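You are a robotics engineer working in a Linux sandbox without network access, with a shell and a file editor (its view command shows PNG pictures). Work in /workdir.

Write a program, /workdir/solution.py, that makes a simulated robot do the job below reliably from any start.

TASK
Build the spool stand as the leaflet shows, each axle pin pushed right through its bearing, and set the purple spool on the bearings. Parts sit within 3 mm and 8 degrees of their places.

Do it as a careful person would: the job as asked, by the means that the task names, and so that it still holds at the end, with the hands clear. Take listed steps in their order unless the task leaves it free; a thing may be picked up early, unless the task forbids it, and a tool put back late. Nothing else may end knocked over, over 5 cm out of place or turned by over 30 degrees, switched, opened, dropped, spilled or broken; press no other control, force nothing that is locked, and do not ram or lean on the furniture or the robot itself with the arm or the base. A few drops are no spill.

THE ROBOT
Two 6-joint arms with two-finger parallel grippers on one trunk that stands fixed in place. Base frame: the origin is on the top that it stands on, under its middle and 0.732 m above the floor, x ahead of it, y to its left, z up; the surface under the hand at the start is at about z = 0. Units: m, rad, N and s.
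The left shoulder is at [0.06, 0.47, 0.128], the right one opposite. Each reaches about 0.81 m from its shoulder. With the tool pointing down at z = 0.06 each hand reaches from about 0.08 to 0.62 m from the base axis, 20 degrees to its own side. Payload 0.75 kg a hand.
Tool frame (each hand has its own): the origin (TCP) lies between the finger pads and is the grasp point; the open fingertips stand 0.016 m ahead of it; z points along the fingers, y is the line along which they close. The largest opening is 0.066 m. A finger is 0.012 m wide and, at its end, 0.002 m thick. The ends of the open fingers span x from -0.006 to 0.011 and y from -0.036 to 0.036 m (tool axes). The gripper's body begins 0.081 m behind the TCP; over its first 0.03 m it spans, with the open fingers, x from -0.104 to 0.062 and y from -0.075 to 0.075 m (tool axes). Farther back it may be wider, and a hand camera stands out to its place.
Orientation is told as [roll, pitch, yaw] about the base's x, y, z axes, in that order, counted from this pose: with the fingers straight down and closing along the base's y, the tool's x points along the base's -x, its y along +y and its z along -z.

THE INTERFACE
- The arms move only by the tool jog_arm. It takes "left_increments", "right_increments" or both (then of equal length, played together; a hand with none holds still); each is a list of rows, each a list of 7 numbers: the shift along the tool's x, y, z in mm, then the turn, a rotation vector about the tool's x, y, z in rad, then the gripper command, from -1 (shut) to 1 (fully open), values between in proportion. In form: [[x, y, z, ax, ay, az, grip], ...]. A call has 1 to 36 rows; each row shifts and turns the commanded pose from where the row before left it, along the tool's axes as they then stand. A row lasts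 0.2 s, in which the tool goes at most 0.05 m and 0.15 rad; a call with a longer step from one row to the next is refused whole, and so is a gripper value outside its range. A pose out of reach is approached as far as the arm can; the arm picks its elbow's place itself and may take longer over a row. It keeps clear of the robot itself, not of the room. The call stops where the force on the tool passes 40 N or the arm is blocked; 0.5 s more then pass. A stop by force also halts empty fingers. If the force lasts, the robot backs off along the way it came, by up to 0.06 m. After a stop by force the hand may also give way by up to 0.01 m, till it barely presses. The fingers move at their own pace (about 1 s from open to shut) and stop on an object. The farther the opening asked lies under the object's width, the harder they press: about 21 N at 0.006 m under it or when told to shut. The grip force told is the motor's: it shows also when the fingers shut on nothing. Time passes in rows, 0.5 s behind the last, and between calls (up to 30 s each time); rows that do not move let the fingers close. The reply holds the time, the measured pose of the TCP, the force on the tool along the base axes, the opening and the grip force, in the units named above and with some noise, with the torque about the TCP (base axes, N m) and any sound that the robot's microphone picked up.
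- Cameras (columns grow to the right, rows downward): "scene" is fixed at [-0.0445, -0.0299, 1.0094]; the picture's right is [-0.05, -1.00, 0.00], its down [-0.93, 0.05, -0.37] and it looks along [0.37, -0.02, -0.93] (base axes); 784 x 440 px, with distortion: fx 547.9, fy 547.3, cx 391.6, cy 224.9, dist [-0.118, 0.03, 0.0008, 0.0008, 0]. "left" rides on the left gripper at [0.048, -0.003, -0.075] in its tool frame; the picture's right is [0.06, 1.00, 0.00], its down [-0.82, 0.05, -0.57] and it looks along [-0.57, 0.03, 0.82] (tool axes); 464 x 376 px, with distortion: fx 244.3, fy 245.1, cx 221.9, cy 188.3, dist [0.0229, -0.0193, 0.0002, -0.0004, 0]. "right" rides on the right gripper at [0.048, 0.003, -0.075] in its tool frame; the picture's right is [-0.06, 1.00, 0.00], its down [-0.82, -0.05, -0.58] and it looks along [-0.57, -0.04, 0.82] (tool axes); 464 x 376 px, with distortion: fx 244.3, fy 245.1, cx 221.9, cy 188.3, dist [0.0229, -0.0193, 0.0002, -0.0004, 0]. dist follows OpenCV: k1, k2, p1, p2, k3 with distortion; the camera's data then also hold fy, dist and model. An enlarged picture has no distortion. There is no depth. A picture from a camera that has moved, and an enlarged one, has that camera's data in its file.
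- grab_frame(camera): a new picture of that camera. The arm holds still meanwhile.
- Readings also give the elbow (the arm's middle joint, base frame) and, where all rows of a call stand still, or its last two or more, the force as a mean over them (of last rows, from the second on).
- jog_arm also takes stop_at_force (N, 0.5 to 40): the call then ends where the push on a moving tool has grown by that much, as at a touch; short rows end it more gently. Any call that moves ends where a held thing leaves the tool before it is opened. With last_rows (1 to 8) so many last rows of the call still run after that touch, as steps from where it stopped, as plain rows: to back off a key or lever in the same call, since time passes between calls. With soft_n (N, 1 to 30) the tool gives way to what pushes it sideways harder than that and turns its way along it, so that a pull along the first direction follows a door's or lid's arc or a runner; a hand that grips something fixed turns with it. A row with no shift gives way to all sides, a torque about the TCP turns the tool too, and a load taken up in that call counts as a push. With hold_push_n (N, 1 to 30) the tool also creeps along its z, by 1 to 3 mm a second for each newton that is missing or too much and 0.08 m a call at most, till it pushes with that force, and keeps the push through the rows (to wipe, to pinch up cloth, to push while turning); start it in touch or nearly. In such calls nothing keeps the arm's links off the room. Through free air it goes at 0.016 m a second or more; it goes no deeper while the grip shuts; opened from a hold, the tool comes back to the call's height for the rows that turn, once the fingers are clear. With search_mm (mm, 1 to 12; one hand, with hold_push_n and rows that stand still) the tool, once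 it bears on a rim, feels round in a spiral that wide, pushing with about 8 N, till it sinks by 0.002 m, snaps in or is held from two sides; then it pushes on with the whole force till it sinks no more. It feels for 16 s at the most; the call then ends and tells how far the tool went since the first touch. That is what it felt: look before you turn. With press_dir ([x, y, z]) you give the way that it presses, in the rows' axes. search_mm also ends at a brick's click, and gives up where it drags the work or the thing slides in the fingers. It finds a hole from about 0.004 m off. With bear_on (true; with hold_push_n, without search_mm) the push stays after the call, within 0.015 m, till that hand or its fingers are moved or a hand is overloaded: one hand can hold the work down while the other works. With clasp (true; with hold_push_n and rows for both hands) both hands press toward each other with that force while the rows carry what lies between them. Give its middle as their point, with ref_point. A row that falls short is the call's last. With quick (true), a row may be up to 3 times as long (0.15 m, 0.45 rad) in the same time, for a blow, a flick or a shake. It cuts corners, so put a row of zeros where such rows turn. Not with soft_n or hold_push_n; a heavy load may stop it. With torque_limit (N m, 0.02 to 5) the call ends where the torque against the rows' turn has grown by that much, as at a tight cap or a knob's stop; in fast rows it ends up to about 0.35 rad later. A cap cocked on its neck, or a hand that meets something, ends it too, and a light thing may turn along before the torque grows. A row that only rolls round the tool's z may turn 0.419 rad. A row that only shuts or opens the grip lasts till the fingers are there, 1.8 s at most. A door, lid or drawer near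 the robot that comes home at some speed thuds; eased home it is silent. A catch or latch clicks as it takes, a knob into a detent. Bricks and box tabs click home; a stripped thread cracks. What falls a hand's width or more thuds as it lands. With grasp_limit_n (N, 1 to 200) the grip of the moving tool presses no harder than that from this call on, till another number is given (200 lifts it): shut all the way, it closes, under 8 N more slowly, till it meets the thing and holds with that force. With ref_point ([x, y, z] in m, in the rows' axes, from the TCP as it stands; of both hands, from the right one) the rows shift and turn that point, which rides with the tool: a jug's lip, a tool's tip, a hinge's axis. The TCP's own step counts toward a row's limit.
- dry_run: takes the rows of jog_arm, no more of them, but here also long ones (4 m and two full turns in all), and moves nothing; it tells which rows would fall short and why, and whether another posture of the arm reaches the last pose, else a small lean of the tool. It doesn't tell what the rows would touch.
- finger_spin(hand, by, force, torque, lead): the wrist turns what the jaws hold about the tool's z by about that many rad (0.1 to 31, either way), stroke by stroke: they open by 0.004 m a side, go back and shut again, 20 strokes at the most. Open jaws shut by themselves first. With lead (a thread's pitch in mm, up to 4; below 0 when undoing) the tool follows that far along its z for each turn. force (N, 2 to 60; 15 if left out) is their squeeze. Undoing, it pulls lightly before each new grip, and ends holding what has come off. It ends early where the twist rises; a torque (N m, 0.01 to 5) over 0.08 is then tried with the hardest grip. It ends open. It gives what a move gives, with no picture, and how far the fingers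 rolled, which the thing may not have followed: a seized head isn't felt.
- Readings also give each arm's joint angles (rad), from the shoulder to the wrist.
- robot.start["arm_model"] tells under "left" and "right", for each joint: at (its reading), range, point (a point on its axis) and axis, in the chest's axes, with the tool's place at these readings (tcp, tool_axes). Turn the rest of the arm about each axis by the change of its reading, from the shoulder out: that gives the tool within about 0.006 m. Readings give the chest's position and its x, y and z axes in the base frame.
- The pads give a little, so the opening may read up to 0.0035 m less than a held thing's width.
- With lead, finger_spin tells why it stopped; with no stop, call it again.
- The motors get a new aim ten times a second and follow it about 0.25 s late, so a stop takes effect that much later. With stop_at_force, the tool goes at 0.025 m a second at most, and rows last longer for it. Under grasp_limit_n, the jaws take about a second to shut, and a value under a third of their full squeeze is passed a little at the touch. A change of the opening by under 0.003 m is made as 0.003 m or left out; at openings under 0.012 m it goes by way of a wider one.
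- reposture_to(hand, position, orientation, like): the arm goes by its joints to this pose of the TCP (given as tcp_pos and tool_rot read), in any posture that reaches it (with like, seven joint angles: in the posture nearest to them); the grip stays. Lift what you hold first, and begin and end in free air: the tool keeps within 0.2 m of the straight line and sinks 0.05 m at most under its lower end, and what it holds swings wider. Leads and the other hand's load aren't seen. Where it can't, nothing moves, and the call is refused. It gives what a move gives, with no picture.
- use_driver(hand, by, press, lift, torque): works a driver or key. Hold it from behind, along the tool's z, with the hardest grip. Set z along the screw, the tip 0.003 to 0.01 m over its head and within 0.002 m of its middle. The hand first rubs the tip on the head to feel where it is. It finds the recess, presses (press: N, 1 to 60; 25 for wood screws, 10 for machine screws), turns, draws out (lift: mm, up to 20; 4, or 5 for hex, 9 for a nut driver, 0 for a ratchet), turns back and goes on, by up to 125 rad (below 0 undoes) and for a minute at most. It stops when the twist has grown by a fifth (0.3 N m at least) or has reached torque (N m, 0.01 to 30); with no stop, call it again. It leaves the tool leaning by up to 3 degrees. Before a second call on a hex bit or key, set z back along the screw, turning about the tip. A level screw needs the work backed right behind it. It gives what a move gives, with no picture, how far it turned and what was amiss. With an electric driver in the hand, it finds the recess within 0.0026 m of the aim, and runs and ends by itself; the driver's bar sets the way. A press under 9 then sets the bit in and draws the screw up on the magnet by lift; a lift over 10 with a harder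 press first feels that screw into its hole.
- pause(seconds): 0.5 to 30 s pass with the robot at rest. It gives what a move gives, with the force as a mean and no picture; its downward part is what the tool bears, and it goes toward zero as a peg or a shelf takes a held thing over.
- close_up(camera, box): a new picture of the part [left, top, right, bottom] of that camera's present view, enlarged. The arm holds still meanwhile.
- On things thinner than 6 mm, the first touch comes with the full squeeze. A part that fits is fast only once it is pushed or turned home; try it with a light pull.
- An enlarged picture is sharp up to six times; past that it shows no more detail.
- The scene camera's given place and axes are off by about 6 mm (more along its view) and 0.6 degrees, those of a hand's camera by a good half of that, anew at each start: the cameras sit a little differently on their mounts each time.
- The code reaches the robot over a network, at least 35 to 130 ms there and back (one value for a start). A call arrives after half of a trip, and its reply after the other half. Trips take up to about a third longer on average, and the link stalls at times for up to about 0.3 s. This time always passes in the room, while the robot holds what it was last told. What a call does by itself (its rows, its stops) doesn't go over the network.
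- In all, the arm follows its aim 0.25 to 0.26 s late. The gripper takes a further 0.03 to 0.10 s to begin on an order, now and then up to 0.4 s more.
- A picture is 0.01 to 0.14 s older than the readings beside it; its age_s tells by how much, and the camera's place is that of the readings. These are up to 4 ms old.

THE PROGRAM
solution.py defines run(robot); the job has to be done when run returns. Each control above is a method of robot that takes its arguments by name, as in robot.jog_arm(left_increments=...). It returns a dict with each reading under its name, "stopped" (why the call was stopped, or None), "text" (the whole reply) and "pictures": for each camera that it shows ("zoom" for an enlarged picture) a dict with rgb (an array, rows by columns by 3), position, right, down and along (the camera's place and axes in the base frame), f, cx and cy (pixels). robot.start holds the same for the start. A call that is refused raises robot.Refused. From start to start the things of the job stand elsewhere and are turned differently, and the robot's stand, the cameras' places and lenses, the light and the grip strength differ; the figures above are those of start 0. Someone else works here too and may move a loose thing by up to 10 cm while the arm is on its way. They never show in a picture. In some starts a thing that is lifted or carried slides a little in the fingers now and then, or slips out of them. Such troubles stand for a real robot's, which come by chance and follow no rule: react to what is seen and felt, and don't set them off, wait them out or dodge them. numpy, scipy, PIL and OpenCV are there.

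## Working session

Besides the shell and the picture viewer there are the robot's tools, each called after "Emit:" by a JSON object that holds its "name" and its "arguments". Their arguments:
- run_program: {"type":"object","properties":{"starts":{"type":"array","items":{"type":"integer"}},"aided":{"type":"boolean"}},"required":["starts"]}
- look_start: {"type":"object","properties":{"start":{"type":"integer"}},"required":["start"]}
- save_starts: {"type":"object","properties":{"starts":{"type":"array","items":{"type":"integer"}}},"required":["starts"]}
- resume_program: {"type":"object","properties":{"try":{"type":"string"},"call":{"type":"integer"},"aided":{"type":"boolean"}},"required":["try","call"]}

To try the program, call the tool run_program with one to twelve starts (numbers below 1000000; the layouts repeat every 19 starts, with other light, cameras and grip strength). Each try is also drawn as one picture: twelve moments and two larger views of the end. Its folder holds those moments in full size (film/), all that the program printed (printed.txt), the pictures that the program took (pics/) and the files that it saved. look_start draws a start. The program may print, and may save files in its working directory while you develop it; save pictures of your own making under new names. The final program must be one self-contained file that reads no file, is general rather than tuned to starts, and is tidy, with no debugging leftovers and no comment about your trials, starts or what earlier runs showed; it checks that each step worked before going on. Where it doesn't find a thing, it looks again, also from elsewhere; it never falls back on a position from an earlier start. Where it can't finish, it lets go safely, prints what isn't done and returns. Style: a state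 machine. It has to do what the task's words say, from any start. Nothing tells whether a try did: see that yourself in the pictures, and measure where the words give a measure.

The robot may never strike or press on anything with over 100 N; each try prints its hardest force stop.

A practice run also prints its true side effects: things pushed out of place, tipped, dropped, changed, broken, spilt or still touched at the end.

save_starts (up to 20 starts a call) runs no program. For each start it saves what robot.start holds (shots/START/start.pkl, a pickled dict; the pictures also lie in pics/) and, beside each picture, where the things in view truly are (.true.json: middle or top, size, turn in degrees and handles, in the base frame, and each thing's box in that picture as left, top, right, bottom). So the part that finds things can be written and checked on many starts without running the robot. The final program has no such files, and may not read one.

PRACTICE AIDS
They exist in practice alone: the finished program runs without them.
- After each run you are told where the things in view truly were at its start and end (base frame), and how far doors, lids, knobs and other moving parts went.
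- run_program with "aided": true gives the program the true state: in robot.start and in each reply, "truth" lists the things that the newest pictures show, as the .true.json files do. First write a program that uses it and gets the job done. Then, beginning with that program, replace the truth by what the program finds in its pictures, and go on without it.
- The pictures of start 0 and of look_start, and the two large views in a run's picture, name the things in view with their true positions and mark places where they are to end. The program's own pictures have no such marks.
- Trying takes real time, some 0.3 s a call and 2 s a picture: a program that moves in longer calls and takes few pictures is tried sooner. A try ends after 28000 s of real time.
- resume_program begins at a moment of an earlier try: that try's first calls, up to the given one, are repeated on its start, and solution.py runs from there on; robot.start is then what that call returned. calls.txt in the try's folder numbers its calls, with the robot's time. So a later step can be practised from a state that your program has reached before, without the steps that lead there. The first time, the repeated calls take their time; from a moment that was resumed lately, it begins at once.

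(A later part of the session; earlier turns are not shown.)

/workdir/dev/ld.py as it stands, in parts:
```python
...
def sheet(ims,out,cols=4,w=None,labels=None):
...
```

Emit:
{"name": "run_program", "arguments": {"starts": [1000,1001,1002,1003,1004,1005,1006,1007,1008,1009,1010,1011], "aided": false}}

```text
start 1000: the program ran to its end; ended at 693 s after 452 calls; force stops 0; side effects: none; picture: runs/042_start1000/film.png
truly, at the start (base frame, m): ball bearing middle [0.283, 0.265, 0.02], turned 0.0 degrees; axle pin middle [0.171, 0.265, 0.017], turned -90.0 degrees; ball bearing middle [0.283, 0.217, 0.02], turned 0.0 degrees; axle pin middle [0.171, 0.213, 0.017], turned -90.0 degrees; ball bearing middle [0.283, 0.169, 0.02], turned 0.0 degrees; axle pin middle [0.171, 0.161, 0.017], turned -90.0 degrees; ball bearing middle [0.284, 0.121, 0.02], turned 0.0 degrees; axle pin middle [0.171, 0.109, 0.017], turned -90.0 degrees; small filament spool middle [0.194, -0.322, 0.079], turned -170.0 degrees; stand base middle [0.215, -0.025, 0.022], turned -90.0 degrees; stand kit board middle [0.225, -0.025, 0.009], turned -90.0 degrees; spool stand leaflet middle [0.498, -0.042, 0.133], turned -89.0 degrees
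truly, at the end (base frame, m): ball bearing middle [0.179, -0.001, 0.026], turned 1.0 degrees; axle pin middle [0.179, 0.005, 0.026], turned 180.0 degrees; ball bearing middle [0.252, -0.002, 0.026], turned 176.0 degrees; axle pin middle [0.252, 0.006, 0.026], turned 180.0 degrees; ball bearing middle [0.179, -0.048, 0.026], turned 179.0 degrees; axle pin middle [0.179, -0.055, 0.026], turned -1.0 degrees; small filament spool middle [0.215, -0.027, 0.098], turned -90.0 degrees
The stand is built and the spool is on it.

start 1001: the program ran to its end; ended at 779 s after 493 calls; force stops 0; side effects: none; picture: runs/042_start1001/film.png
truly, at the start (base frame, m): ball bearing middle [0.433, 0.265, 0.02], turned 0.0 degrees; axle pin middle [0.321, 0.265, 0.017], turned -90.0 degrees; ball bearing middle [0.433, 0.217, 0.02], turned 0.0 degrees; axle pin middle [0.321, 0.213, 0.017], turned -90.0 degrees; ball bearing middle [0.433, 0.169, 0.02], turned 0.0 degrees; axle pin middle [0.321, 0.161, 0.017], turned -90.0 degrees; ball bearing middle [0.434, 0.121, 0.02], turned 0.0 degrees; axle pin middle [0.321, 0.109, 0.017], turned -90.0 degrees; small filament spool middle [0.408, -0.193, 0.079], turned -153.0 degrees; stand base middle [0.365, -0.025, 0.022], turned -90.0 degrees; stand kit board middle [0.375, -0.025, 0.009], turned -90.0 degrees; spool stand leaflet middle [0.647, 0.028, 0.133], turned -91.0 degrees
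truly, at the end (base frame, m): ball bearing middle [0.328, -0.001, 0.026], turned 0.0 degrees; axle pin middle [0.329, 0.006, 0.026], turned -180.0 degrees; ball bearing middle [0.402, -0.001, 0.026], turned 0.0 degrees; axle pin middle [0.401, 0.006, 0.026], turned -180.0 degrees; axle pin middle [0.329, -0.055, 0.026], turned 0.0 degrees; axle pin middle [0.402, -0.054, 0.026], turned 0.0 degrees; small filament spool middle [0.365, -0.024, 0.098], turned 90.0 degrees
The stand is built and the spool is on it.

start 1002: the program ran to its end; ended at 677 s after 428 calls; force stops 0; side effects: none; picture: runs/042_start1002/film.png
truly, at the start (base frame, m): ball bearing middle [0.383, 0.315, 0.02], turned 0.0 degrees; axle pin middle [0.271, 0.315, 0.017], turned -90.0 degrees; ball bearing middle [0.383, 0.267, 0.02], turned 0.0 degrees; axle pin middle [0.271, 0.263, 0.017], turned -90.0 degrees; ball bearing middle [0.383, 0.219, 0.02], turned 0.0 degrees; axle pin middle [0.271, 0.211, 0.017], turned -90.0 degrees; ball bearing middle [0.383, 0.171, 0.02], turned 0.0 degrees; axle pin middle [0.271, 0.159, 0.017], turned -90.0 degrees; small filament spool middle [0.315, -0.224, 0.079], turned -14.0 degrees; stand base middle [0.315, 0.025, 0.022], turned -90.0 degrees; stand kit board middle [0.325, 0.025, 0.009], turned -90.0 degrees; spool stand leaflet middle [0.592, -0.011, 0.133], turned -89.0 degrees
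truly, at the end (base frame, m): ball bearing middle [0.28, 0.049, 0.026], turned 0.0 degrees; axle pin middle [0.28, 0.056, 0.026], turned 180.0 degrees; ball bearing middle [0.353, 0.049, 0.026], turned 0.0 degrees; axle pin middle [0.353, 0.056, 0.026], turned 180.0 degrees; ball bearing middle [0.28, 0.002, 0.026], turned 1.0 degrees; axle pin middle [0.28, -0.004, 0.026], turned 0.0 degrees; ball bearing middle [0.353, 0.002, 0.026], turned 2.0 degrees; axle pin middle [0.352, -0.005, 0.026], turned 0.0 degrees; small filament spool middle [0.316, 0.025, 0.098], turned 90.0 degrees
The stand is built and the spool is on it.

start 1003: the program ran to its end; ended at 767 s after 493 calls; force stops 0; side effects: none; picture: runs/042_start1003/film.png
truly, at the start (base frame, m): ball bearing middle [0.334, 0.265, 0.02], turned 0.0 degrees; axle pin middle [0.221, 0.265, 0.017], turned -90.0 degrees; ball bearing middle [0.334, 0.217, 0.02], turned 0.0 degrees; axle pin middle [0.221, 0.213, 0.017], turned -90.0 degrees; ball bearing middle [0.334, 0.169, 0.02], turned 0.0 degrees; axle pin middle [0.221, 0.161, 0.017], turned -90.0 degrees; ball bearing middle [0.334, 0.121, 0.02], turned 0.0 degrees; axle pin middle [0.221, 0.109, 0.017], turned -90.0 degrees; small filament spool middle [0.265, -0.232, 0.079], turned -21.0 degrees; stand base middle [0.265, -0.025, 0.022], turned -90.0 degrees; stand kit board middle [0.275, -0.025, 0.009], turned -90.0 degrees; spool stand leaflet middle [0.54, -0.043, 0.133], turned -91.0 degrees
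truly, at the end (base frame, m): ball bearing middle [0.302, -0.002, 0.026], turned -147.0 degrees; axle pin middle [0.229, 0.005, 0.026], turned 180.0 degrees; ball bearing middle [0.228, -0.048, 0.026], turned 2.0 degrees; axle pin middle [0.301, 0.005, 0.026], turned 180.0 degrees; axle pin middle [0.229, -0.055, 0.026], turned 0.0 degrees; ball bearing middle [0.229, -0.001, 0.026], turned 1.0 degrees; small filament spool middle [0.265, -0.025, 0.098], turned -90.0 degrees
The stand is built and the spool is on it.

start 1004: the program ran to its end; ended at 861 s after 547 calls; force stops 1, the hardest at 40 N; side effects: none; picture: runs/042_start1004/film.png
truly, at the start (base frame, m): ball bearing middle [0.434, 0.315, 0.02], turned 0.0 degrees; axle pin middle [0.321, 0.315, 0.017], turned -90.0 degrees; ball bearing middle [0.434, 0.267, 0.02], turned 0.0 degrees; axle pin middle [0.321, 0.263, 0.017], turned -90.0 degrees; ball bearing middle [0.434, 0.219, 0.02], turned 0.0 degrees; axle pin middle [0.321, 0.211, 0.017], turned -90.0 degrees; ball bearing middle [0.434, 0.171, 0.02], turned 0.0 degrees; axle pin middle [0.321, 0.159, 0.017], turned -90.0 degrees; small filament spool middle [0.378, -0.242, 0.079], turned -161.0 degrees; stand base middle [0.365, 0.025, 0.022], turned -90.0 degrees; stand kit board middle [0.375, 0.025, 0.009], turned -90.0 degrees; spool stand leaflet middle [0.635, 0.041, 0.133], turned -90.0 degrees
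truly, at the end (base frame, m): ball bearing middle [0.329, 0.048, 0.026], turned 0.0 degrees; axle pin middle [0.329, 0.055, 0.026], turned 180.0 degrees; ball bearing middle [0.402, 0.048, 0.026], turned 0.0 degrees; axle pin middle [0.402, 0.055, 0.026], turned 180.0 degrees; small filament spool middle [0.366, 0.024, 0.098], turned -90.0 degrees
Trouble in insert_pin: the right hand stopped: stopped in row 7 (right hand): the force on the tool passed its limit at 40 N (the readings are from after the stop); the commanded pose is now the measured one
Trouble in check_pin: the pin is not in its hole
The stand is built and the spool is on it.

start 1005: the program ran to its end; ended at 781 s after 476 calls; force stops 0; side effects: none; picture: runs/042_start1005/film.png
truly, at the start (base frame, m): ball bearing middle [0.284, 0.315, 0.02], turned 0.0 degrees; axle pin middle [0.171, 0.315, 0.017], turned -90.0 degrees; ball bearing middle [0.284, 0.267, 0.02], turned 0.0 degrees; axle pin middle [0.171, 0.263, 0.017], turned -90.0 degrees; ball bearing middle [0.284, 0.219, 0.02], turned 0.0 degrees; axle pin middle [0.171, 0.211, 0.017], turned -90.0 degrees; ball bearing middle [0.284, 0.171, 0.02], turned 0.0 degrees; axle pin middle [0.171, 0.159, 0.017], turned -90.0 degrees; small filament spool middle [0.27, -0.14, 0.079], turned -14.0 degrees; stand base middle [0.215, 0.025, 0.022], turned -90.0 degrees; stand kit board middle [0.225, 0.025, 0.009], turned -90.0 degrees; spool stand leaflet middle [0.488, 0.023, 0.133], turned -89.0 degrees
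truly, at the end (base frame, m): axle pin middle [0.178, 0.056, 0.026], turned -180.0 degrees; ball bearing middle [0.251, 0.049, 0.026], turned 0.0 degrees; axle pin middle [0.251, 0.056, 0.026], turned -180.0 degrees; ball bearing middle [0.179, 0.002, 0.026], turned 1.0 degrees; axle pin middle [0.179, -0.005, 0.026], turned 1.0 degrees; ball bearing middle [0.178, 0.049, 0.026], turned 180.0 degrees; axle pin middle [0.251, -0.004, 0.026], turned 0.0 degrees; small filament spool middle [0.215, 0.025, 0.098], turned -90.0 degrees
The stand is built and the spool is on it.

start 1006: the program ran to its end; ended at 987 s after 569 calls; force stops 0; side effects: none; picture: runs/042_start1006/film.png
truly, at the start (base frame, m): ball bearing middle [0.283, 0.315, 0.02], turned 0.0 degrees; axle pin middle [0.171, 0.315, 0.017], turned -90.0 degrees; ball bearing middle [0.283, 0.267, 0.02], turned 0.0 degrees; axle pin middle [0.171, 0.263, 0.017], turned -90.0 degrees; ball bearing middle [0.283, 0.219, 0.02], turned 0.0 degrees; axle pin middle [0.171, 0.211, 0.017], turned -90.0 degrees; ball bearing middle [0.283, 0.171, 0.02], turned 0.0 degrees; axle pin middle [0.171, 0.159, 0.017], turned -90.0 degrees; small filament spool middle [0.32, -0.239, 0.079], turned -83.0 degrees; stand base middle [0.215, 0.025, 0.022], turned -90.0 degrees; stand kit board middle [0.225, 0.025, 0.009], turned -90.0 degrees; spool stand leaflet middle [0.494, 0.023, 0.133], turned -91.0 degrees
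truly, at the end (base frame, m): ball bearing middle [0.18, 0.048, 0.026], turned 179.0 degrees; axle pin middle [0.253, 0.055, 0.026], turned -180.0 degrees; ball bearing middle [0.253, 0.048, 0.026], turned 180.0 degrees; axle pin middle [0.18, -0.006, 0.026], turned 0.0 degrees; ball bearing middle [0.18, 0.001, 0.026], turned 1.0 degrees; axle pin middle [0.18, 0.055, 0.026], turned 180.0 degrees; small filament spool middle [0.216, 0.023, 0.098], turned -90.0 degrees
Trouble in insert_pin: the stand is not to be seen where it was
Trouble in insert_pin: the stand is not to be seen where it was
The stand is built and the spool is on it.

start 1007: the program ran to its end; ended at 794 s after 494 calls; force stops 0; side effects: none; picture: runs/042_start1007/film.png
truly, at the start (base frame, m): ball bearing middle [0.384, 0.315, 0.02], turned 0.0 degrees; axle pin middle [0.271, 0.315, 0.017], turned -90.0 degrees; ball bearing middle [0.384, 0.267, 0.02], turned 0.0 degrees; axle pin middle [0.271, 0.263, 0.017], turned -90.0 degrees; ball bearing middle [0.384, 0.219, 0.02], turned 0.0 degrees; axle pin middle [0.271, 0.211, 0.017], turned -90.0 degrees; ball bearing middle [0.384, 0.171, 0.02], turned 0.0 degrees; axle pin middle [0.271, 0.159, 0.017], turned -90.0 degrees; small filament spool middle [0.372, -0.214, 0.079], turned 7.0 degrees; stand base middle [0.315, 0.025, 0.022], turned -90.0 degrees; stand kit board middle [0.325, 0.025, 0.009], turned -90.0 degrees; spool stand leaflet middle [0.591, -0.045, 0.133], turned -90.0 degrees
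truly, at the end (base frame, m): ball bearing middle [0.352, 0.003, 0.026], turned 0.0 degrees; axle pin middle [0.279, 0.056, 0.026], turned 180.0 degrees; axle pin middle [0.352, 0.056, 0.026], turned 180.0 degrees; ball bearing middle [0.352, 0.049, 0.026], turned -180.0 degrees; axle pin middle [0.279, -0.004, 0.026], turned 1.0 degrees; ball bearing middle [0.279, 0.049, 0.026], turned 0.0 degrees; axle pin middle [0.352, -0.005, 0.026], turned 0.0 degrees; small filament spool middle [0.315, 0.025, 0.098], turned -90.0 degrees
The stand is built and the spool is on it.

start 1008: the program ran to its end; ended at 699 s after 455 calls; force stops 0; side effects: none; picture: runs/042_start1008/film.png
truly, at the start (base frame, m): ball bearing middle [0.284, 0.315, 0.02], turned 0.0 degrees; axle pin middle [0.171, 0.315, 0.017], turned -90.0 degrees; ball bearing middle [0.284, 0.267, 0.02], turned 0.0 degrees; axle pin middle [0.171, 0.263, 0.017], turned -90.0 degrees; ball bearing middle [0.284, 0.219, 0.02], turned 0.0 degrees; axle pin middle [0.171, 0.211, 0.017], turned -90.0 degrees; ball bearing middle [0.284, 0.171, 0.02], turned 0.0 degrees; axle pin middle [0.171, 0.159, 0.017], turned -90.0 degrees; small filament spool middle [0.272, -0.284, 0.079], turned -26.0 degrees; stand base middle [0.215, 0.025, 0.022], turned -90.0 degrees; stand kit board middle [0.225, 0.025, 0.009], turned -90.0 degrees; spool stand leaflet middle [0.49, -0.013, 0.133], turned -89.0 degrees
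truly, at the end (base frame, m): ball bearing middle [0.178, 0.049, 0.026], turned 1.0 degrees; axle pin middle [0.178, 0.056, 0.026], turned -179.0 degrees; ball bearing middle [0.251, 0.05, 0.026], turned 0.0 degrees; axle pin middle [0.251, 0.057, 0.026], turned -179.0 degrees; ball bearing middle [0.179, 0.002, 0.026], turned 1.0 degrees; axle pin middle [0.179, -0.005, 0.026], turned 1.0 degrees; small filament spool middle [0.215, 0.026, 0.098], turned -89.0 degrees
The stand is built and the spool is on it.

start 1009: the program ran to its end; ended at 765 s after 510 calls; force stops 0; side effects: none; picture: runs/042_start1009/film.png
truly, at the start (base frame, m): ball bearing middle [0.333, 0.265, 0.02], turned 0.0 degrees; axle pin middle [0.221, 0.265, 0.017], turned -90.0 degrees; ball bearing middle [0.333, 0.217, 0.02], turned 0.0 degrees; axle pin middle [0.221, 0.213, 0.017], turned -90.0 degrees; ball bearing middle [0.333, 0.169, 0.02], turned 0.0 degrees; axle pin middle [0.221, 0.161, 0.017], turned -90.0 degrees; ball bearing middle [0.334, 0.121, 0.02], turned 0.0 degrees; axle pin middle [0.221, 0.109, 0.017], turned -90.0 degrees; small filament spool middle [0.286, -0.176, 0.079], turned 127.0 degrees; stand base middle [0.265, -0.025, 0.022], turned -90.0 degrees; stand kit board middle [0.275, -0.025, 0.009], turned -90.0 degrees; spool stand leaflet middle [0.539, -0.011, 0.133], turned -90.0 degrees
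truly, at the end (base frame, m): ball bearing middle [0.302, -0.048, 0.026], turned 180.0 degrees; axle pin middle [0.229, 0.006, 0.026], turned 180.0 degrees; ball bearing middle [0.229, -0.001, 0.026], turned -1.0 degrees; axle pin middle [0.302, 0.006, 0.026], turned 180.0 degrees; ball bearing middle [0.302, -0.001, 0.026], turned 0.0 degrees; axle pin middle [0.229, -0.054, 0.026], turned 0.0 degrees; ball bearing middle [0.228, -0.047, 0.026], turned 0.0 degrees; axle pin middle [0.301, -0.055, 0.026], turned 0.0 degrees; small filament spool middle [0.265, -0.024, 0.098], turned 90.0 degrees
Trouble in grasp: the left hand stopped: stopped in row 5 (left hand): the held thing left the tool; the commanded pose is now the measured one
The stand is built and the spool is on it.

start 1010: the program ran to its end; ended at 764 s after 477 calls; force stops 0; side effects: none; picture: runs/042_start1010/film.png
truly, at the start (base frame, m): ball bearing middle [0.284, 0.315, 0.02], turned 0.0 degrees; axle pin middle [0.171, 0.315, 0.017], turned -90.0 degrees; ball bearing middle [0.284, 0.267, 0.02], turned 0.0 degrees; axle pin middle [0.171, 0.263, 0.017], turned -90.0 degrees; ball bearing middle [0.284, 0.219, 0.02], turned 0.0 degrees; axle pin middle [0.171, 0.211, 0.017], turned -90.0 degrees; ball bearing middle [0.284, 0.171, 0.02], turned 0.0 degrees; axle pin middle [0.171, 0.159, 0.017], turned -90.0 degrees; small filament spool middle [0.227, -0.233, 0.079], turned 8.0 degrees; spool stand leaflet middle [0.489, 0.025, 0.133], turned -90.0 degrees; stand kit board middle [0.225, 0.025, 0.009], turned -90.0 degrees; stand base middle [0.215, 0.025, 0.022], turned -90.0 degrees
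truly, at the end (base frame, m): ball bearing middle [0.178, 0.048, 0.026], turned 0.0 degrees; axle pin middle [0.178, 0.055, 0.026], turned -180.0 degrees; axle pin middle [0.251, 0.056, 0.026], turned -180.0 degrees; ball bearing middle [0.251, 0.049, 0.026], turned 0.0 degrees; axle pin middle [0.179, -0.005, 0.026], turned 0.0 degrees; ball bearing middle [0.179, 0.001, 0.026], turned 1.0 degrees; axle pin middle [0.251, -0.005, 0.026], turned 0.0 degrees; small filament spool middle [0.215, 0.025, 0.098], turned 90.0 degrees
The stand is built and the spool is on it.

start 1011: the program ran to its end; ended at 718 s after 451 calls; force stops 0; side effects: none; picture: runs/042_start1011/film.png
truly, at the start (base frame, m): ball bearing middle [0.283, 0.265, 0.02], turned 0.0 degrees; axle pin middle [0.171, 0.265, 0.017], turned -90.0 degrees; ball bearing middle [0.283, 0.217, 0.02], turned 0.0 degrees; axle pin middle [0.171, 0.213, 0.017], turned -90.0 degrees; ball bearing middle [0.283, 0.169, 0.02], turned 0.0 degrees; axle pin middle [0.171, 0.161, 0.017], turned -90.0 degrees; ball bearing middle [0.284, 0.121, 0.02], turned 0.0 degrees; axle pin middle [0.171, 0.109, 0.017], turned -90.0 degrees; small filament spool middle [0.226, -0.191, 0.079], turned -97.0 degrees; stand base middle [0.215, -0.025, 0.022], turned -90.0 degrees; stand kit board middle [0.225, -0.025, 0.009], turned -90.0 degrees; spool stand leaflet middle [0.495, 0.014, 0.133], turned -89.0 degrees
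truly, at the end (base frame, m): ball bearing middle [0.179, -0.002, 0.026], turned 179.0 degrees; axle pin middle [0.179, 0.005, 0.026], turned 180.0 degrees; ball bearing middle [0.252, -0.002, 0.026], turned 0.0 degrees; axle pin middle [0.252, 0.006, 0.026], turned 180.0 degrees; ball bearing middle [0.179, -0.048, 0.026], turned 0.0 degrees; axle pin middle [0.179, -0.055, 0.026], turned 0.0 degrees; small filament spool middle [0.216, -0.026, 0.098], turned -90.0 degrees
The stand is built and the spool is on it.
```

View /workdir/runs/042_start1004/film.png

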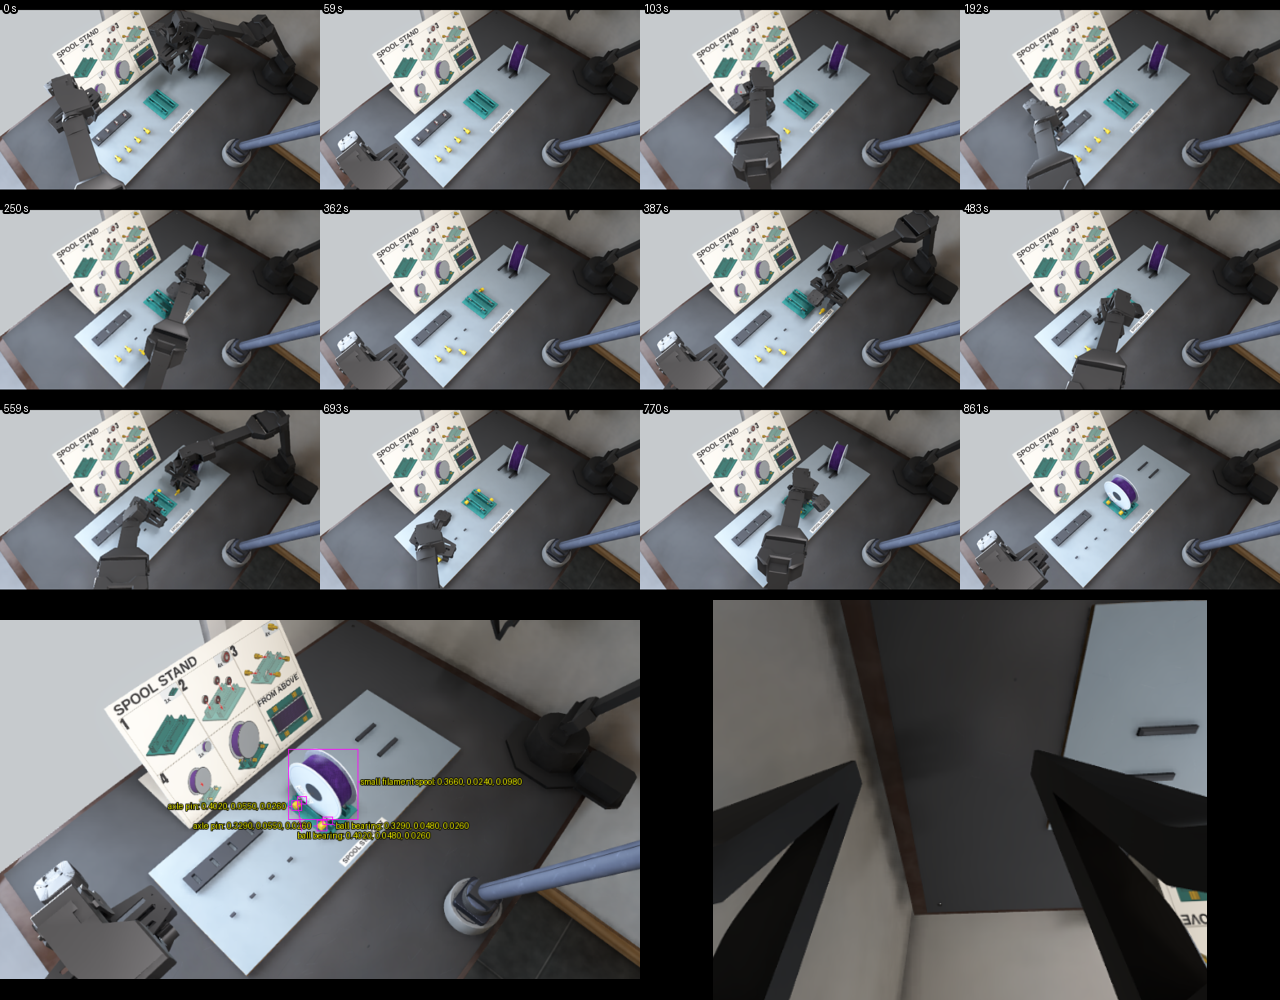

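```bash
cd /workdir; ls runs/042_start1004 runs/042_start1004/film; ls runs/042_start1004/pics | wc -l; grep -n "stopped\|limit" runs/042_start1004/calls.txt | head; head -5 runs/042_start1004/calls.txt | cut -c1-300; cat dev/pc.py; cat dev/ck.py | head -40
```

```text
runs/042_start1004:
calls.txt
film
film.png
pics
printed.txt
solution.py

runs/042_start1004/film:
00_0s.png
01_59s.png
02_103s.png
03_192s.png
04_250s.png
05_362s.png
06_387s.png
07_483s.png
08_559s.png
09_693s.png
10_770s.png
11_861s.png
356
1 3.0 s jog_arm
2 3.8 s reposture_to
3 8.6 s jog_arm
4 9.4 s reposture_to
5 9.4 s grab_frame
# pc.py run start cols width call...  -> sheet of the pictures of those calls
import sys;sys.path.insert(0,'dev')
from ld import *
st,log,P=load(sys.argv[1],sys.argv[2]);cs=[int(a) for a in sys.argv[5:]];Q=[p for c in cs for p in P if p['call']==c]
sheet([rgb(p)['rgb'] for p in Q],'/tmp/a.png',int(sys.argv[3]),int(sys.argv[4]) or None,[f"c{p['call']} {p['camera']}" for p in Q])
# offline restore of a checkpoint: from ck import *; g,job=ck('015_start9',308)
import sys;sys.path.insert(0,'/workdir/dev')
from ld import *
import io
def ck(run,call):
    g=source();name,b=pickle.load(open(f'/workdir/runs/{run}/ck.pkl','rb'))[call];job=g['Job'].__new__(g['Job'])
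    class U(pickle.Unpickler):
        def persistent_load(s,p): return {'robot':lambda:None,'none':lambda:None,'method':lambda:getattr(job,p[1]),'refused':lambda:Exception,'g':lambda:g[p[1]]}[p[0]]()
    job.__dict__.update(U(io.BytesIO(b)).load())
    return g,job
_ck=ck
def ck(run,call):
    g,job=_ck(run,call)
    for h in job.hands:
        if not hasattr(h,'shunned'): h.shunned=[]
    if not hasattr(job.room,'columns'): job.room.columns=g['Room']([h.shoulder for h in job.hands]).columns
    return g,job
_ck2=ck
def ck(run,call):
    g,job=_ck2(run,call)
    for t in job.room.things()+[h.thing for h in job.hands if h.thing]:
        if not hasattr(t,'glimpsed'): t.glimpsed=t.place
    return g,job
```

```bash
cd /workdir && ls runs/042_start1004/pics | grep png | tr '\n' ' ' | cut -c1-3500; echo; awk '{print $1,$2,$4}' runs/042_start1004/calls.txt | sed -n 165,260p | tr '\n' ';'; cat runs/042_start1004/printed.txt; cat dev/ld.py; ls runs/042_start1004/pics | head -4; cat runs/042_start1004/pics/$(ls runs/042_start1004/pics | grep json | sed -n 10p)
```

```text
000_left.png 000_right.png 000_scene.png 006_scene.png 010_right.png 011_zoom.png 015_right.png 016_zoom.png 020_right.png 021_zoom.png 027_left.png 028_zoom.png 032_left.png 033_zoom.png 037_left.png 038_zoom.png 039_scene.png 042_scene.png 043_scene.png 044_zoom.png 045_zoom.png 046_zoom.png 050_left.png 051_zoom.png 052_scene.png 055_left.png 056_zoom.png 065_left.png 072_left.png 073_zoom.png 074_scene.png 079_left.png 080_zoom.png 089_left.png 100_left.png 108_left.png 121_left.png 122_zoom.png 123_scene.png 126_left.png 127_zoom.png 137_left.png 148_left.png 149_zoom.png 150_scene.png 153_left.png 154_zoom.png 169_left.png 176_left.png 177_zoom.png 178_scene.png 180_scene.png 181_scene.png 182_scene.png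 185_left.png 186_zoom.png 204_scene.png 208_right.png 209_zoom.png 219_left.png 226_right.png 227_zoom.png 236_right.png 237_zoom.png 242_right.png 243_zoom.png 255_scene.png 256_scene.png 259_right.png 260_zoom.png 268_scene.png 269_scene.png 270_scene.png 271_scene.png 274_right.png 275_zoom.png 287_scene.png 290_right.png 291_zoom.png 302_left.png 308_right.png 309_zoom.png 317_right.png 318_zoom.png 321_right.png 322_zoom.png 325_right.png 335_right.png 336_zoom.png 337_scene.png 341_left.png 342_zoom.png 345_left.png 346_zoom.png 350_left.png 351_zoom.png 352_scene.png 354_scene.png 355_zoom.png 356_zoom.png 357_zoom.png 360_left.png 361_zoom.png 362_zoom.png 363_zoom.png 364_zoom.png 367_left.png 368_zoom.png 369_zoom.png 370_zoom.png 371_zoom.png 372_scene.png 375_left.png 376_zoom.png 386_scene.png 390_right.png 391_zoom.png 399_left.png 406_right.png 407_zoom.png 412_right.png 413_zoom.png 418_right.png 419_zoom.png 422_right.png 432_right.png 433_zoom.png 434_scene.png 438_left.png 439_zoom.png 450_right.png 456_left.png 457_zoom.png 461_left.png 462_zoom.png 465_left.png 466_zoom.png 469_left.png 480_left.png 481_zoom.png 482_scene.png 485_left.png 486_zoom.png 487_scene.png 490_left.png 491_zoom.png 501_right.png 508_left.png 509_zoom.png 512_left.png 513_zoom.png 517_left.png 518_zoom.png 521_left.png 532_left.png 533_zoom.png 534_scene.png 538_left.png 539_zoom.png 542_left.png 552_left.png 553_zoom.png 554_scene.png 558_right.png 564_right.png 567_left.png 570_left.png 571_zoom.png 572_zoom.png 575_left.png 576_zoom.png 577_zoom.png 580_left.png 581_zoom.png 582_zoom.png 587_left.png 588_zoom.png 589_zoom.png 

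165 239.0 jog_arm;166 250.0 jog_arm;167 251.7 jog_arm;168 252.9 jog_arm;169 254.1 jog_arm;170 255.2 jog_arm;171 256.4 jog_arm;172 257.6 jog_arm;173 259.6 jog_arm;174 260.5 jog_arm;175 262.1 jog_arm;176 262.1 grab_frame;177 268.8 jog_arm;178 274.1 jog_arm;179 275.1 pause;180 275.1 grab_frame;181 275.2 close_up;182 277.8 jog_arm;183 279.4 jog_arm;184 280.3 jog_arm;185 282.0 jog_arm;186 288.6 jog_arm;187 293.5 jog_arm;188 294.5 pause;189 294.6 grab_frame;190 295.8 jog_arm;191 297.0 jog_arm;192 299.1 jog_arm;193 301.9 jog_arm;194 304.3 jog_arm;195 305.3 pause;196 305.4 grab_frame;197 305.4 close_up;198 307.0 jog_arm;199 308.1 jog_arm;200 309.3 jog_arm;201 310.4 jog_arm;202 311.6 jog_arm;203 312.8 jog_arm;204 313.8 pause;205 313.9 grab_frame;206 313.9 close_up;207 316.1 jog_arm;208 317.5 jog_arm;209 318.7 jog_arm;210 319.7 pause;211 319.8 grab_frame;212 319.8 close_up;213 321.9 jog_arm;214 322.7 jog_arm;215 324.1 jog_arm;216 325.8 jog_arm;217 328.6 jog_arm;218 330.8 jog_arm;219 331.6 reposture_to;220 336.6 jog_arm;221 341.8 jog_arm;222 342.6 reposture_to;223 342.7 grab_frame;224 342.9 grab_frame;225 349.0 jog_arm;226 350.1 pause;227 350.1 grab_frame;228 350.2 close_up;229 351.1 jog_arm;230 352.7 jog_arm;231 354.6 jog_arm;232 355.4 reposture_to;233 360.8 jog_arm;234 361.6 reposture_to;235 361.6 grab_frame;236 361.9 grab_frame;237 362.2 grab_frame;238 362.8 grab_frame;239 368.6 jog_arm;240 369.7 pause;241 369.8 grab_frame;242 369.8 close_up;243 372.4 jog_arm;244 373.9 jog_arm;245 375.1 jog_arm;246 376.2 jog_arm;247 377.4 jog_arm;248 379.0 jog_arm;249 382.0 jog_arm;250 384.1 jog_arm;251 385.0 jog_arm;252 386.6 jog_arm;253 386.6 grab_frame;254 393.8 jog_arm;255 394.8 pause;256 394.9 grab_frame;257 394.9 close_up;258 397.7 jog_arm;259 399.5 jog_arm;260 400.6 jog_arm;Trouble in insert_pin: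 the right hand stopped: stopped in row 7 (right hand): the force on the tool passed its limit at 40 N (the readings are from after the stop); the commanded pose is now the measured one
Trouble in check_pin: the pin is not in its hole
The stand is built and the spool is on it.
import pickle,glob,os,sys,numpy as np
from PIL import Image
np.set_printoptions(precision=2,suppress=True,linewidth=170)
def rundir(r,s=None):
    return sorted(glob.glob(f'/workdir/runs/{int(r):03d}_start{"*" if s is None else s}'))[0]
def load(r,s=None):
    d=rundir(r,s);st,log=pickle.load(open(d+'/rec.pkl','rb'))
    fs=[f for f in sorted(glob.glob(d+'/pics/*.png'),key=lambda f:int(os.path.basename(f).split('_')[0])) if not os.path.basename(f).startswith('000')]
    pics=[];last=st
    n=sum(len(e[3]['pictures']) for e in log);fs=fs[len(fs)-n:]
    for e in log:
        if 't' in e[3]: last=e[3]
        for c,p in e[3]['pictures'].items():
            p['file']=fs[len(pics)];p['call']=e[0];p['camera']=e[2].get('camera');p['last']=last;p['truth']=e[3].get('truth');p['zoom']=c=='zoom';pics.append(p)
    return st,log,pics
def rgb(p):
    p['rgb']=np.asarray(Image.open(p['file']).convert('RGB'));return p
def sheet(ims,out,cols=4,w=None,labels=None):
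    from PIL import ImageDraw
    ims=[Image.fromarray(i) for i in ims]
    if w: ims=[im.resize((w,int(im.height*w/im.width)),Image.LANCZOS) for im in ims]
    cw=max(i.width for i in ims);ch=max(i.height for i in ims)
    W=Image.new('RGB',(cw*cols,ch*((len(ims)+cols-1)//cols)))
    for i,im in enumerate(ims):
        if labels: ImageDraw.Draw(im).text((3,3),str(labels[i]),fill=(255,0,0))
        W.paste(im,((i%cols)*cw,(i//cols)*ch))
    W.save(out)
def source(*names):
    g={}
    for f in sorted(glob.glob('/workdir/dev/src/*.py')):
        if not names or os.path.basename(f)[0] in names: exec(compile(open(f).read(),f,'exec'),g)
    return g
if __name__=='__main__':
    # ld.py run start cols width idx...
    st,log,P=load(sys.argv[1],sys.argv[2]);ii=[int(a) for a in sys.argv[5:]] or range(len(P))
    sheet([rgb(P[i])['rgb'] for i in ii],'/tmp/a.png',int(sys.argv[3]),int(sys.argv[4]) or None,[f"{i} c{P[i]['call']} {P[i]['camera']}" for i in ii])
000_left.json
000_left.png
000_right.json
000_right.png
{"position": [0.3706, 0.0099, 0.21], "right": [0.9967, -0.0735, -0.0364], "down": [-0.0637, -0.9729, 0.2223], "along": [-0.0518, -0.2193, -0.9743], "f": 601.7, "cx": 247.5, "cy": 375.1, "age_s": 0.041}
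```

```bash
cd /workdir && cat > dev/sh.py <<'E'
# sh.py RUNDIR cols width n...  -> sheet of pics by file number
import sys,glob;sys.path.insert(0,'/workdir/dev')
from ld import *
d='/workdir/runs/'+sys.argv[1];fs=[glob.glob(f'{d}/pics/{int(n):03d}_*.png')[0] for n in sys.argv[4:]]
sheet([np.asarray(Image.open(f).convert('RGB')) for f in fs],'/tmp/a.png',int(sys.argv[2]),int(sys.argv[3]) or None,[os.path.basename(f) for f in fs])
E
python dev/sh.py 042_start1004 4 400 208 209 226 227 236 237 242 243 259 260 274 275; cp /tmp/a.png /tmp/b.png;  python dev/sh.py 042_start1004 3 500 538 539 552 553 587 588
```

```text
(no output)
```

View /tmp/b.png

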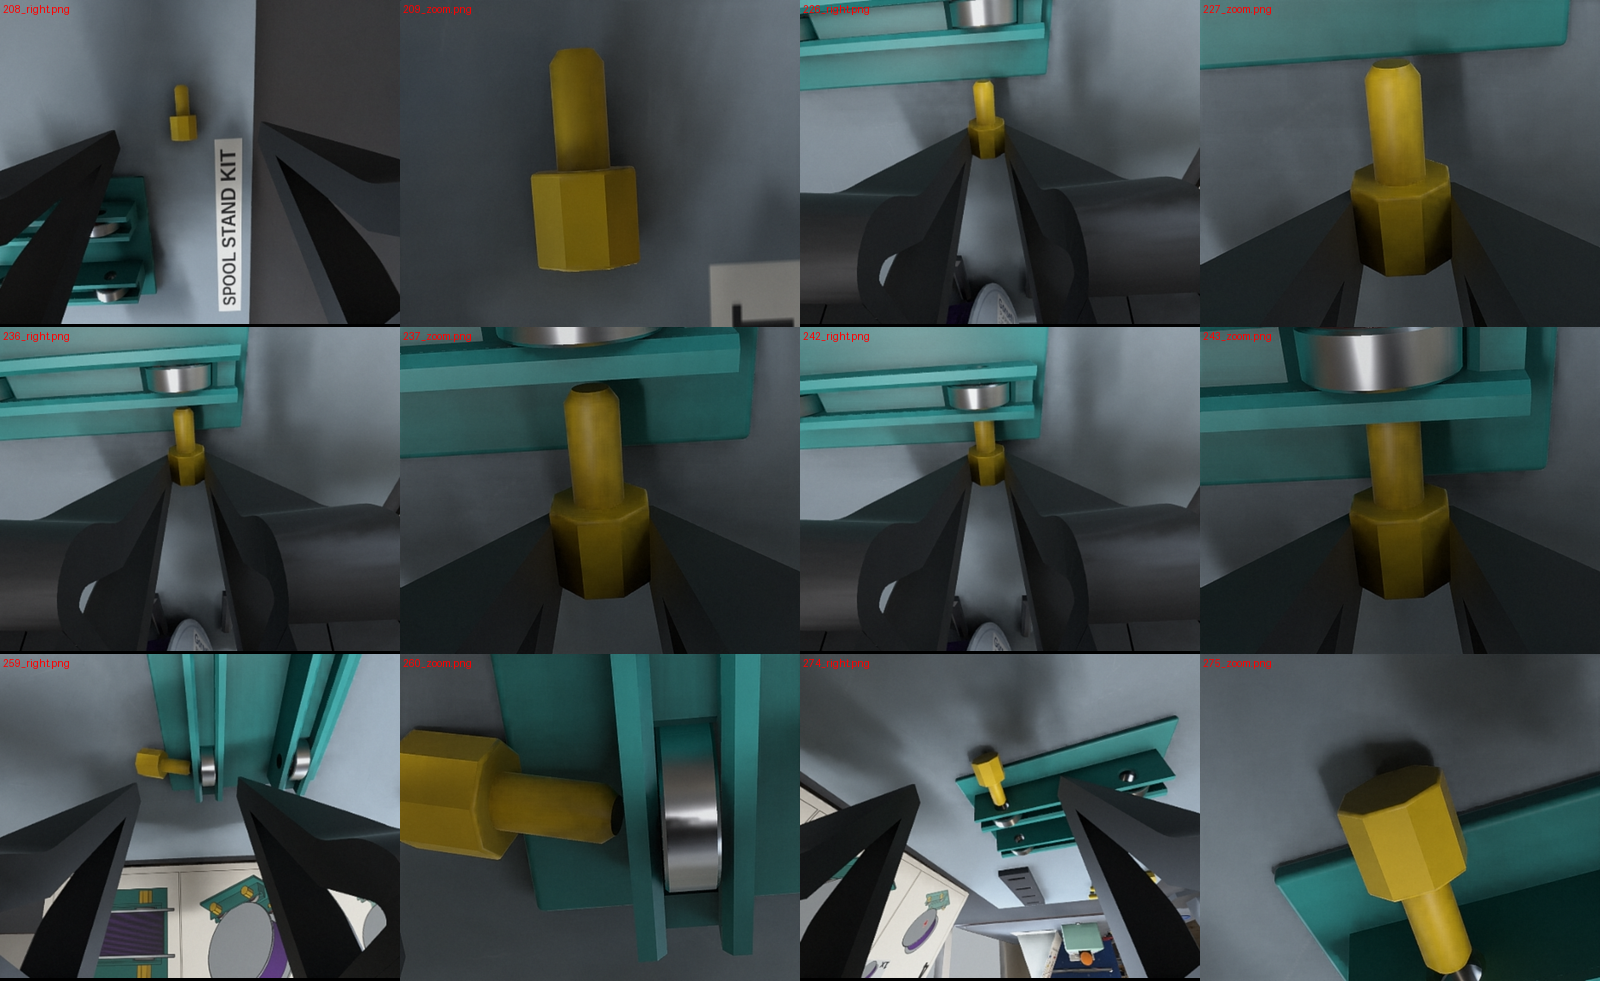

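View /tmp/a.png

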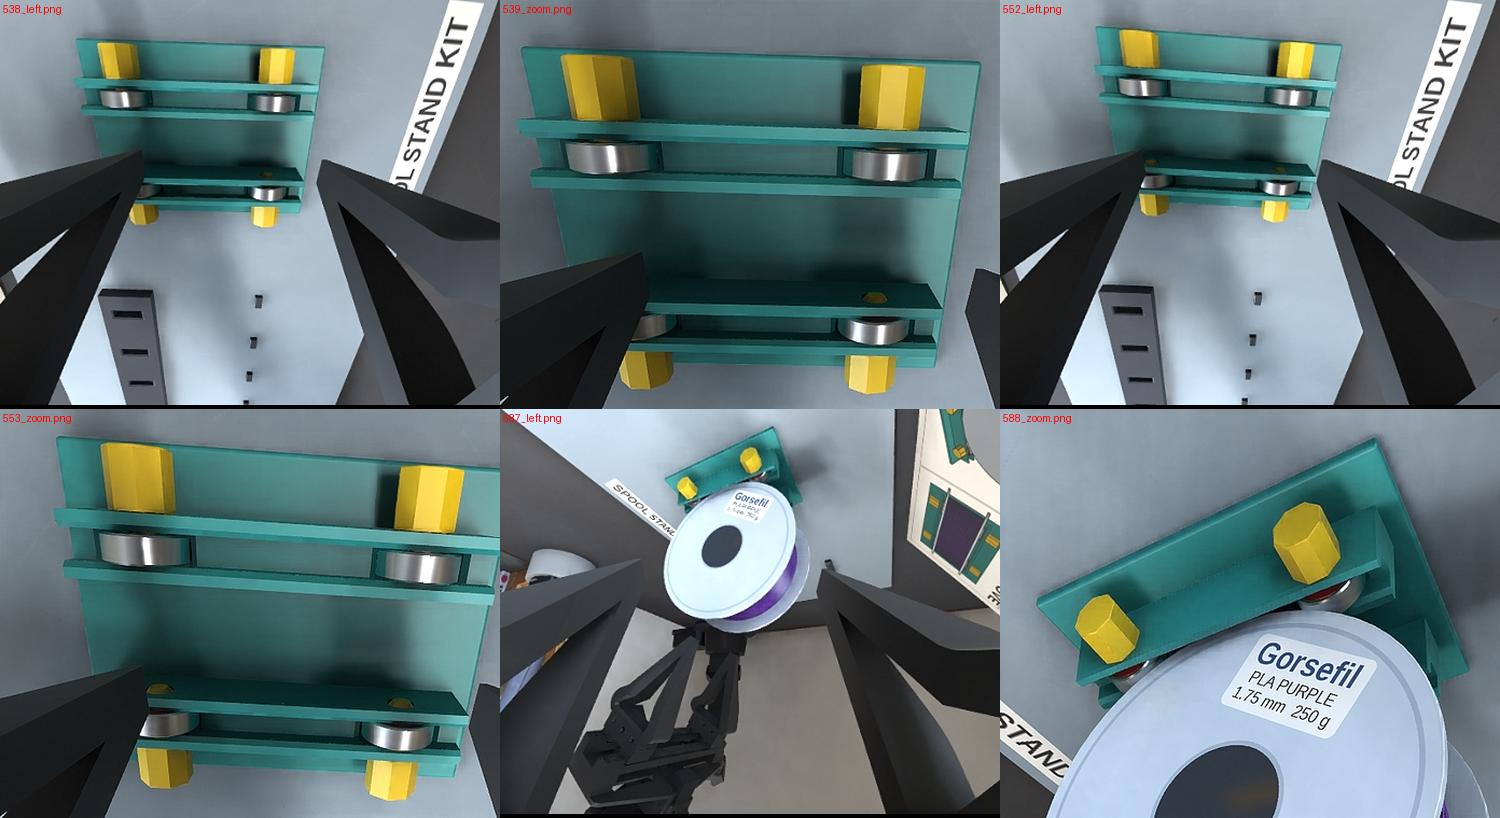

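```bash
cd /workdir && cat > dev/fin.py <<'E'
# fin.py RUN -> for each start the last enlarged view of the whole stand before the spool is fetched
import sys,glob,json;sys.path.insert(0,'/workdir/dev')
from ld import *
import cv2
ims=[];lab=[]
for d in sorted(glob.glob(f'/workdir/runs/{int(sys.argv[1]):03d}_start*')):
    fs=sorted(glob.glob(d+'/pics/*_zoom.png'),key=lambda f:int(os.path.basename(f).split('_')[0]))[::-1]
    for f in fs:
        im=np.asarray(Image.open(f).convert('RGB'));h=cv2.cvtColor(im,cv2.COLOR_RGB2HSV)
        y=((h[...,0]>15)&(h[...,0]<36)&(h[...,1]>110)&(h[...,2]>50)).astype(np.uint8)
        p=((h[...,0]>122)&(h[...,0]<150)&(h[...,1]>110)&(h[...,2]>50)).mean()
        t=((h[...,0]>75)&(h[...,0]<98)&(h[...,1]>80)).mean()
        n,_,st,_=cv2.connectedComponentsWithStats(y)
        if (st[1:,4]>250).sum()>=3 and p<0.002 and t>0.3:
            ims.append(im);lab.append(d.split('/')[-1]+' '+os.path.basename(f));break
    else: print('none',d)
sheet(ims,'/tmp/a.png',4,420,lab)
E
python dev/fin.py 42
```

```text
(no output)
```

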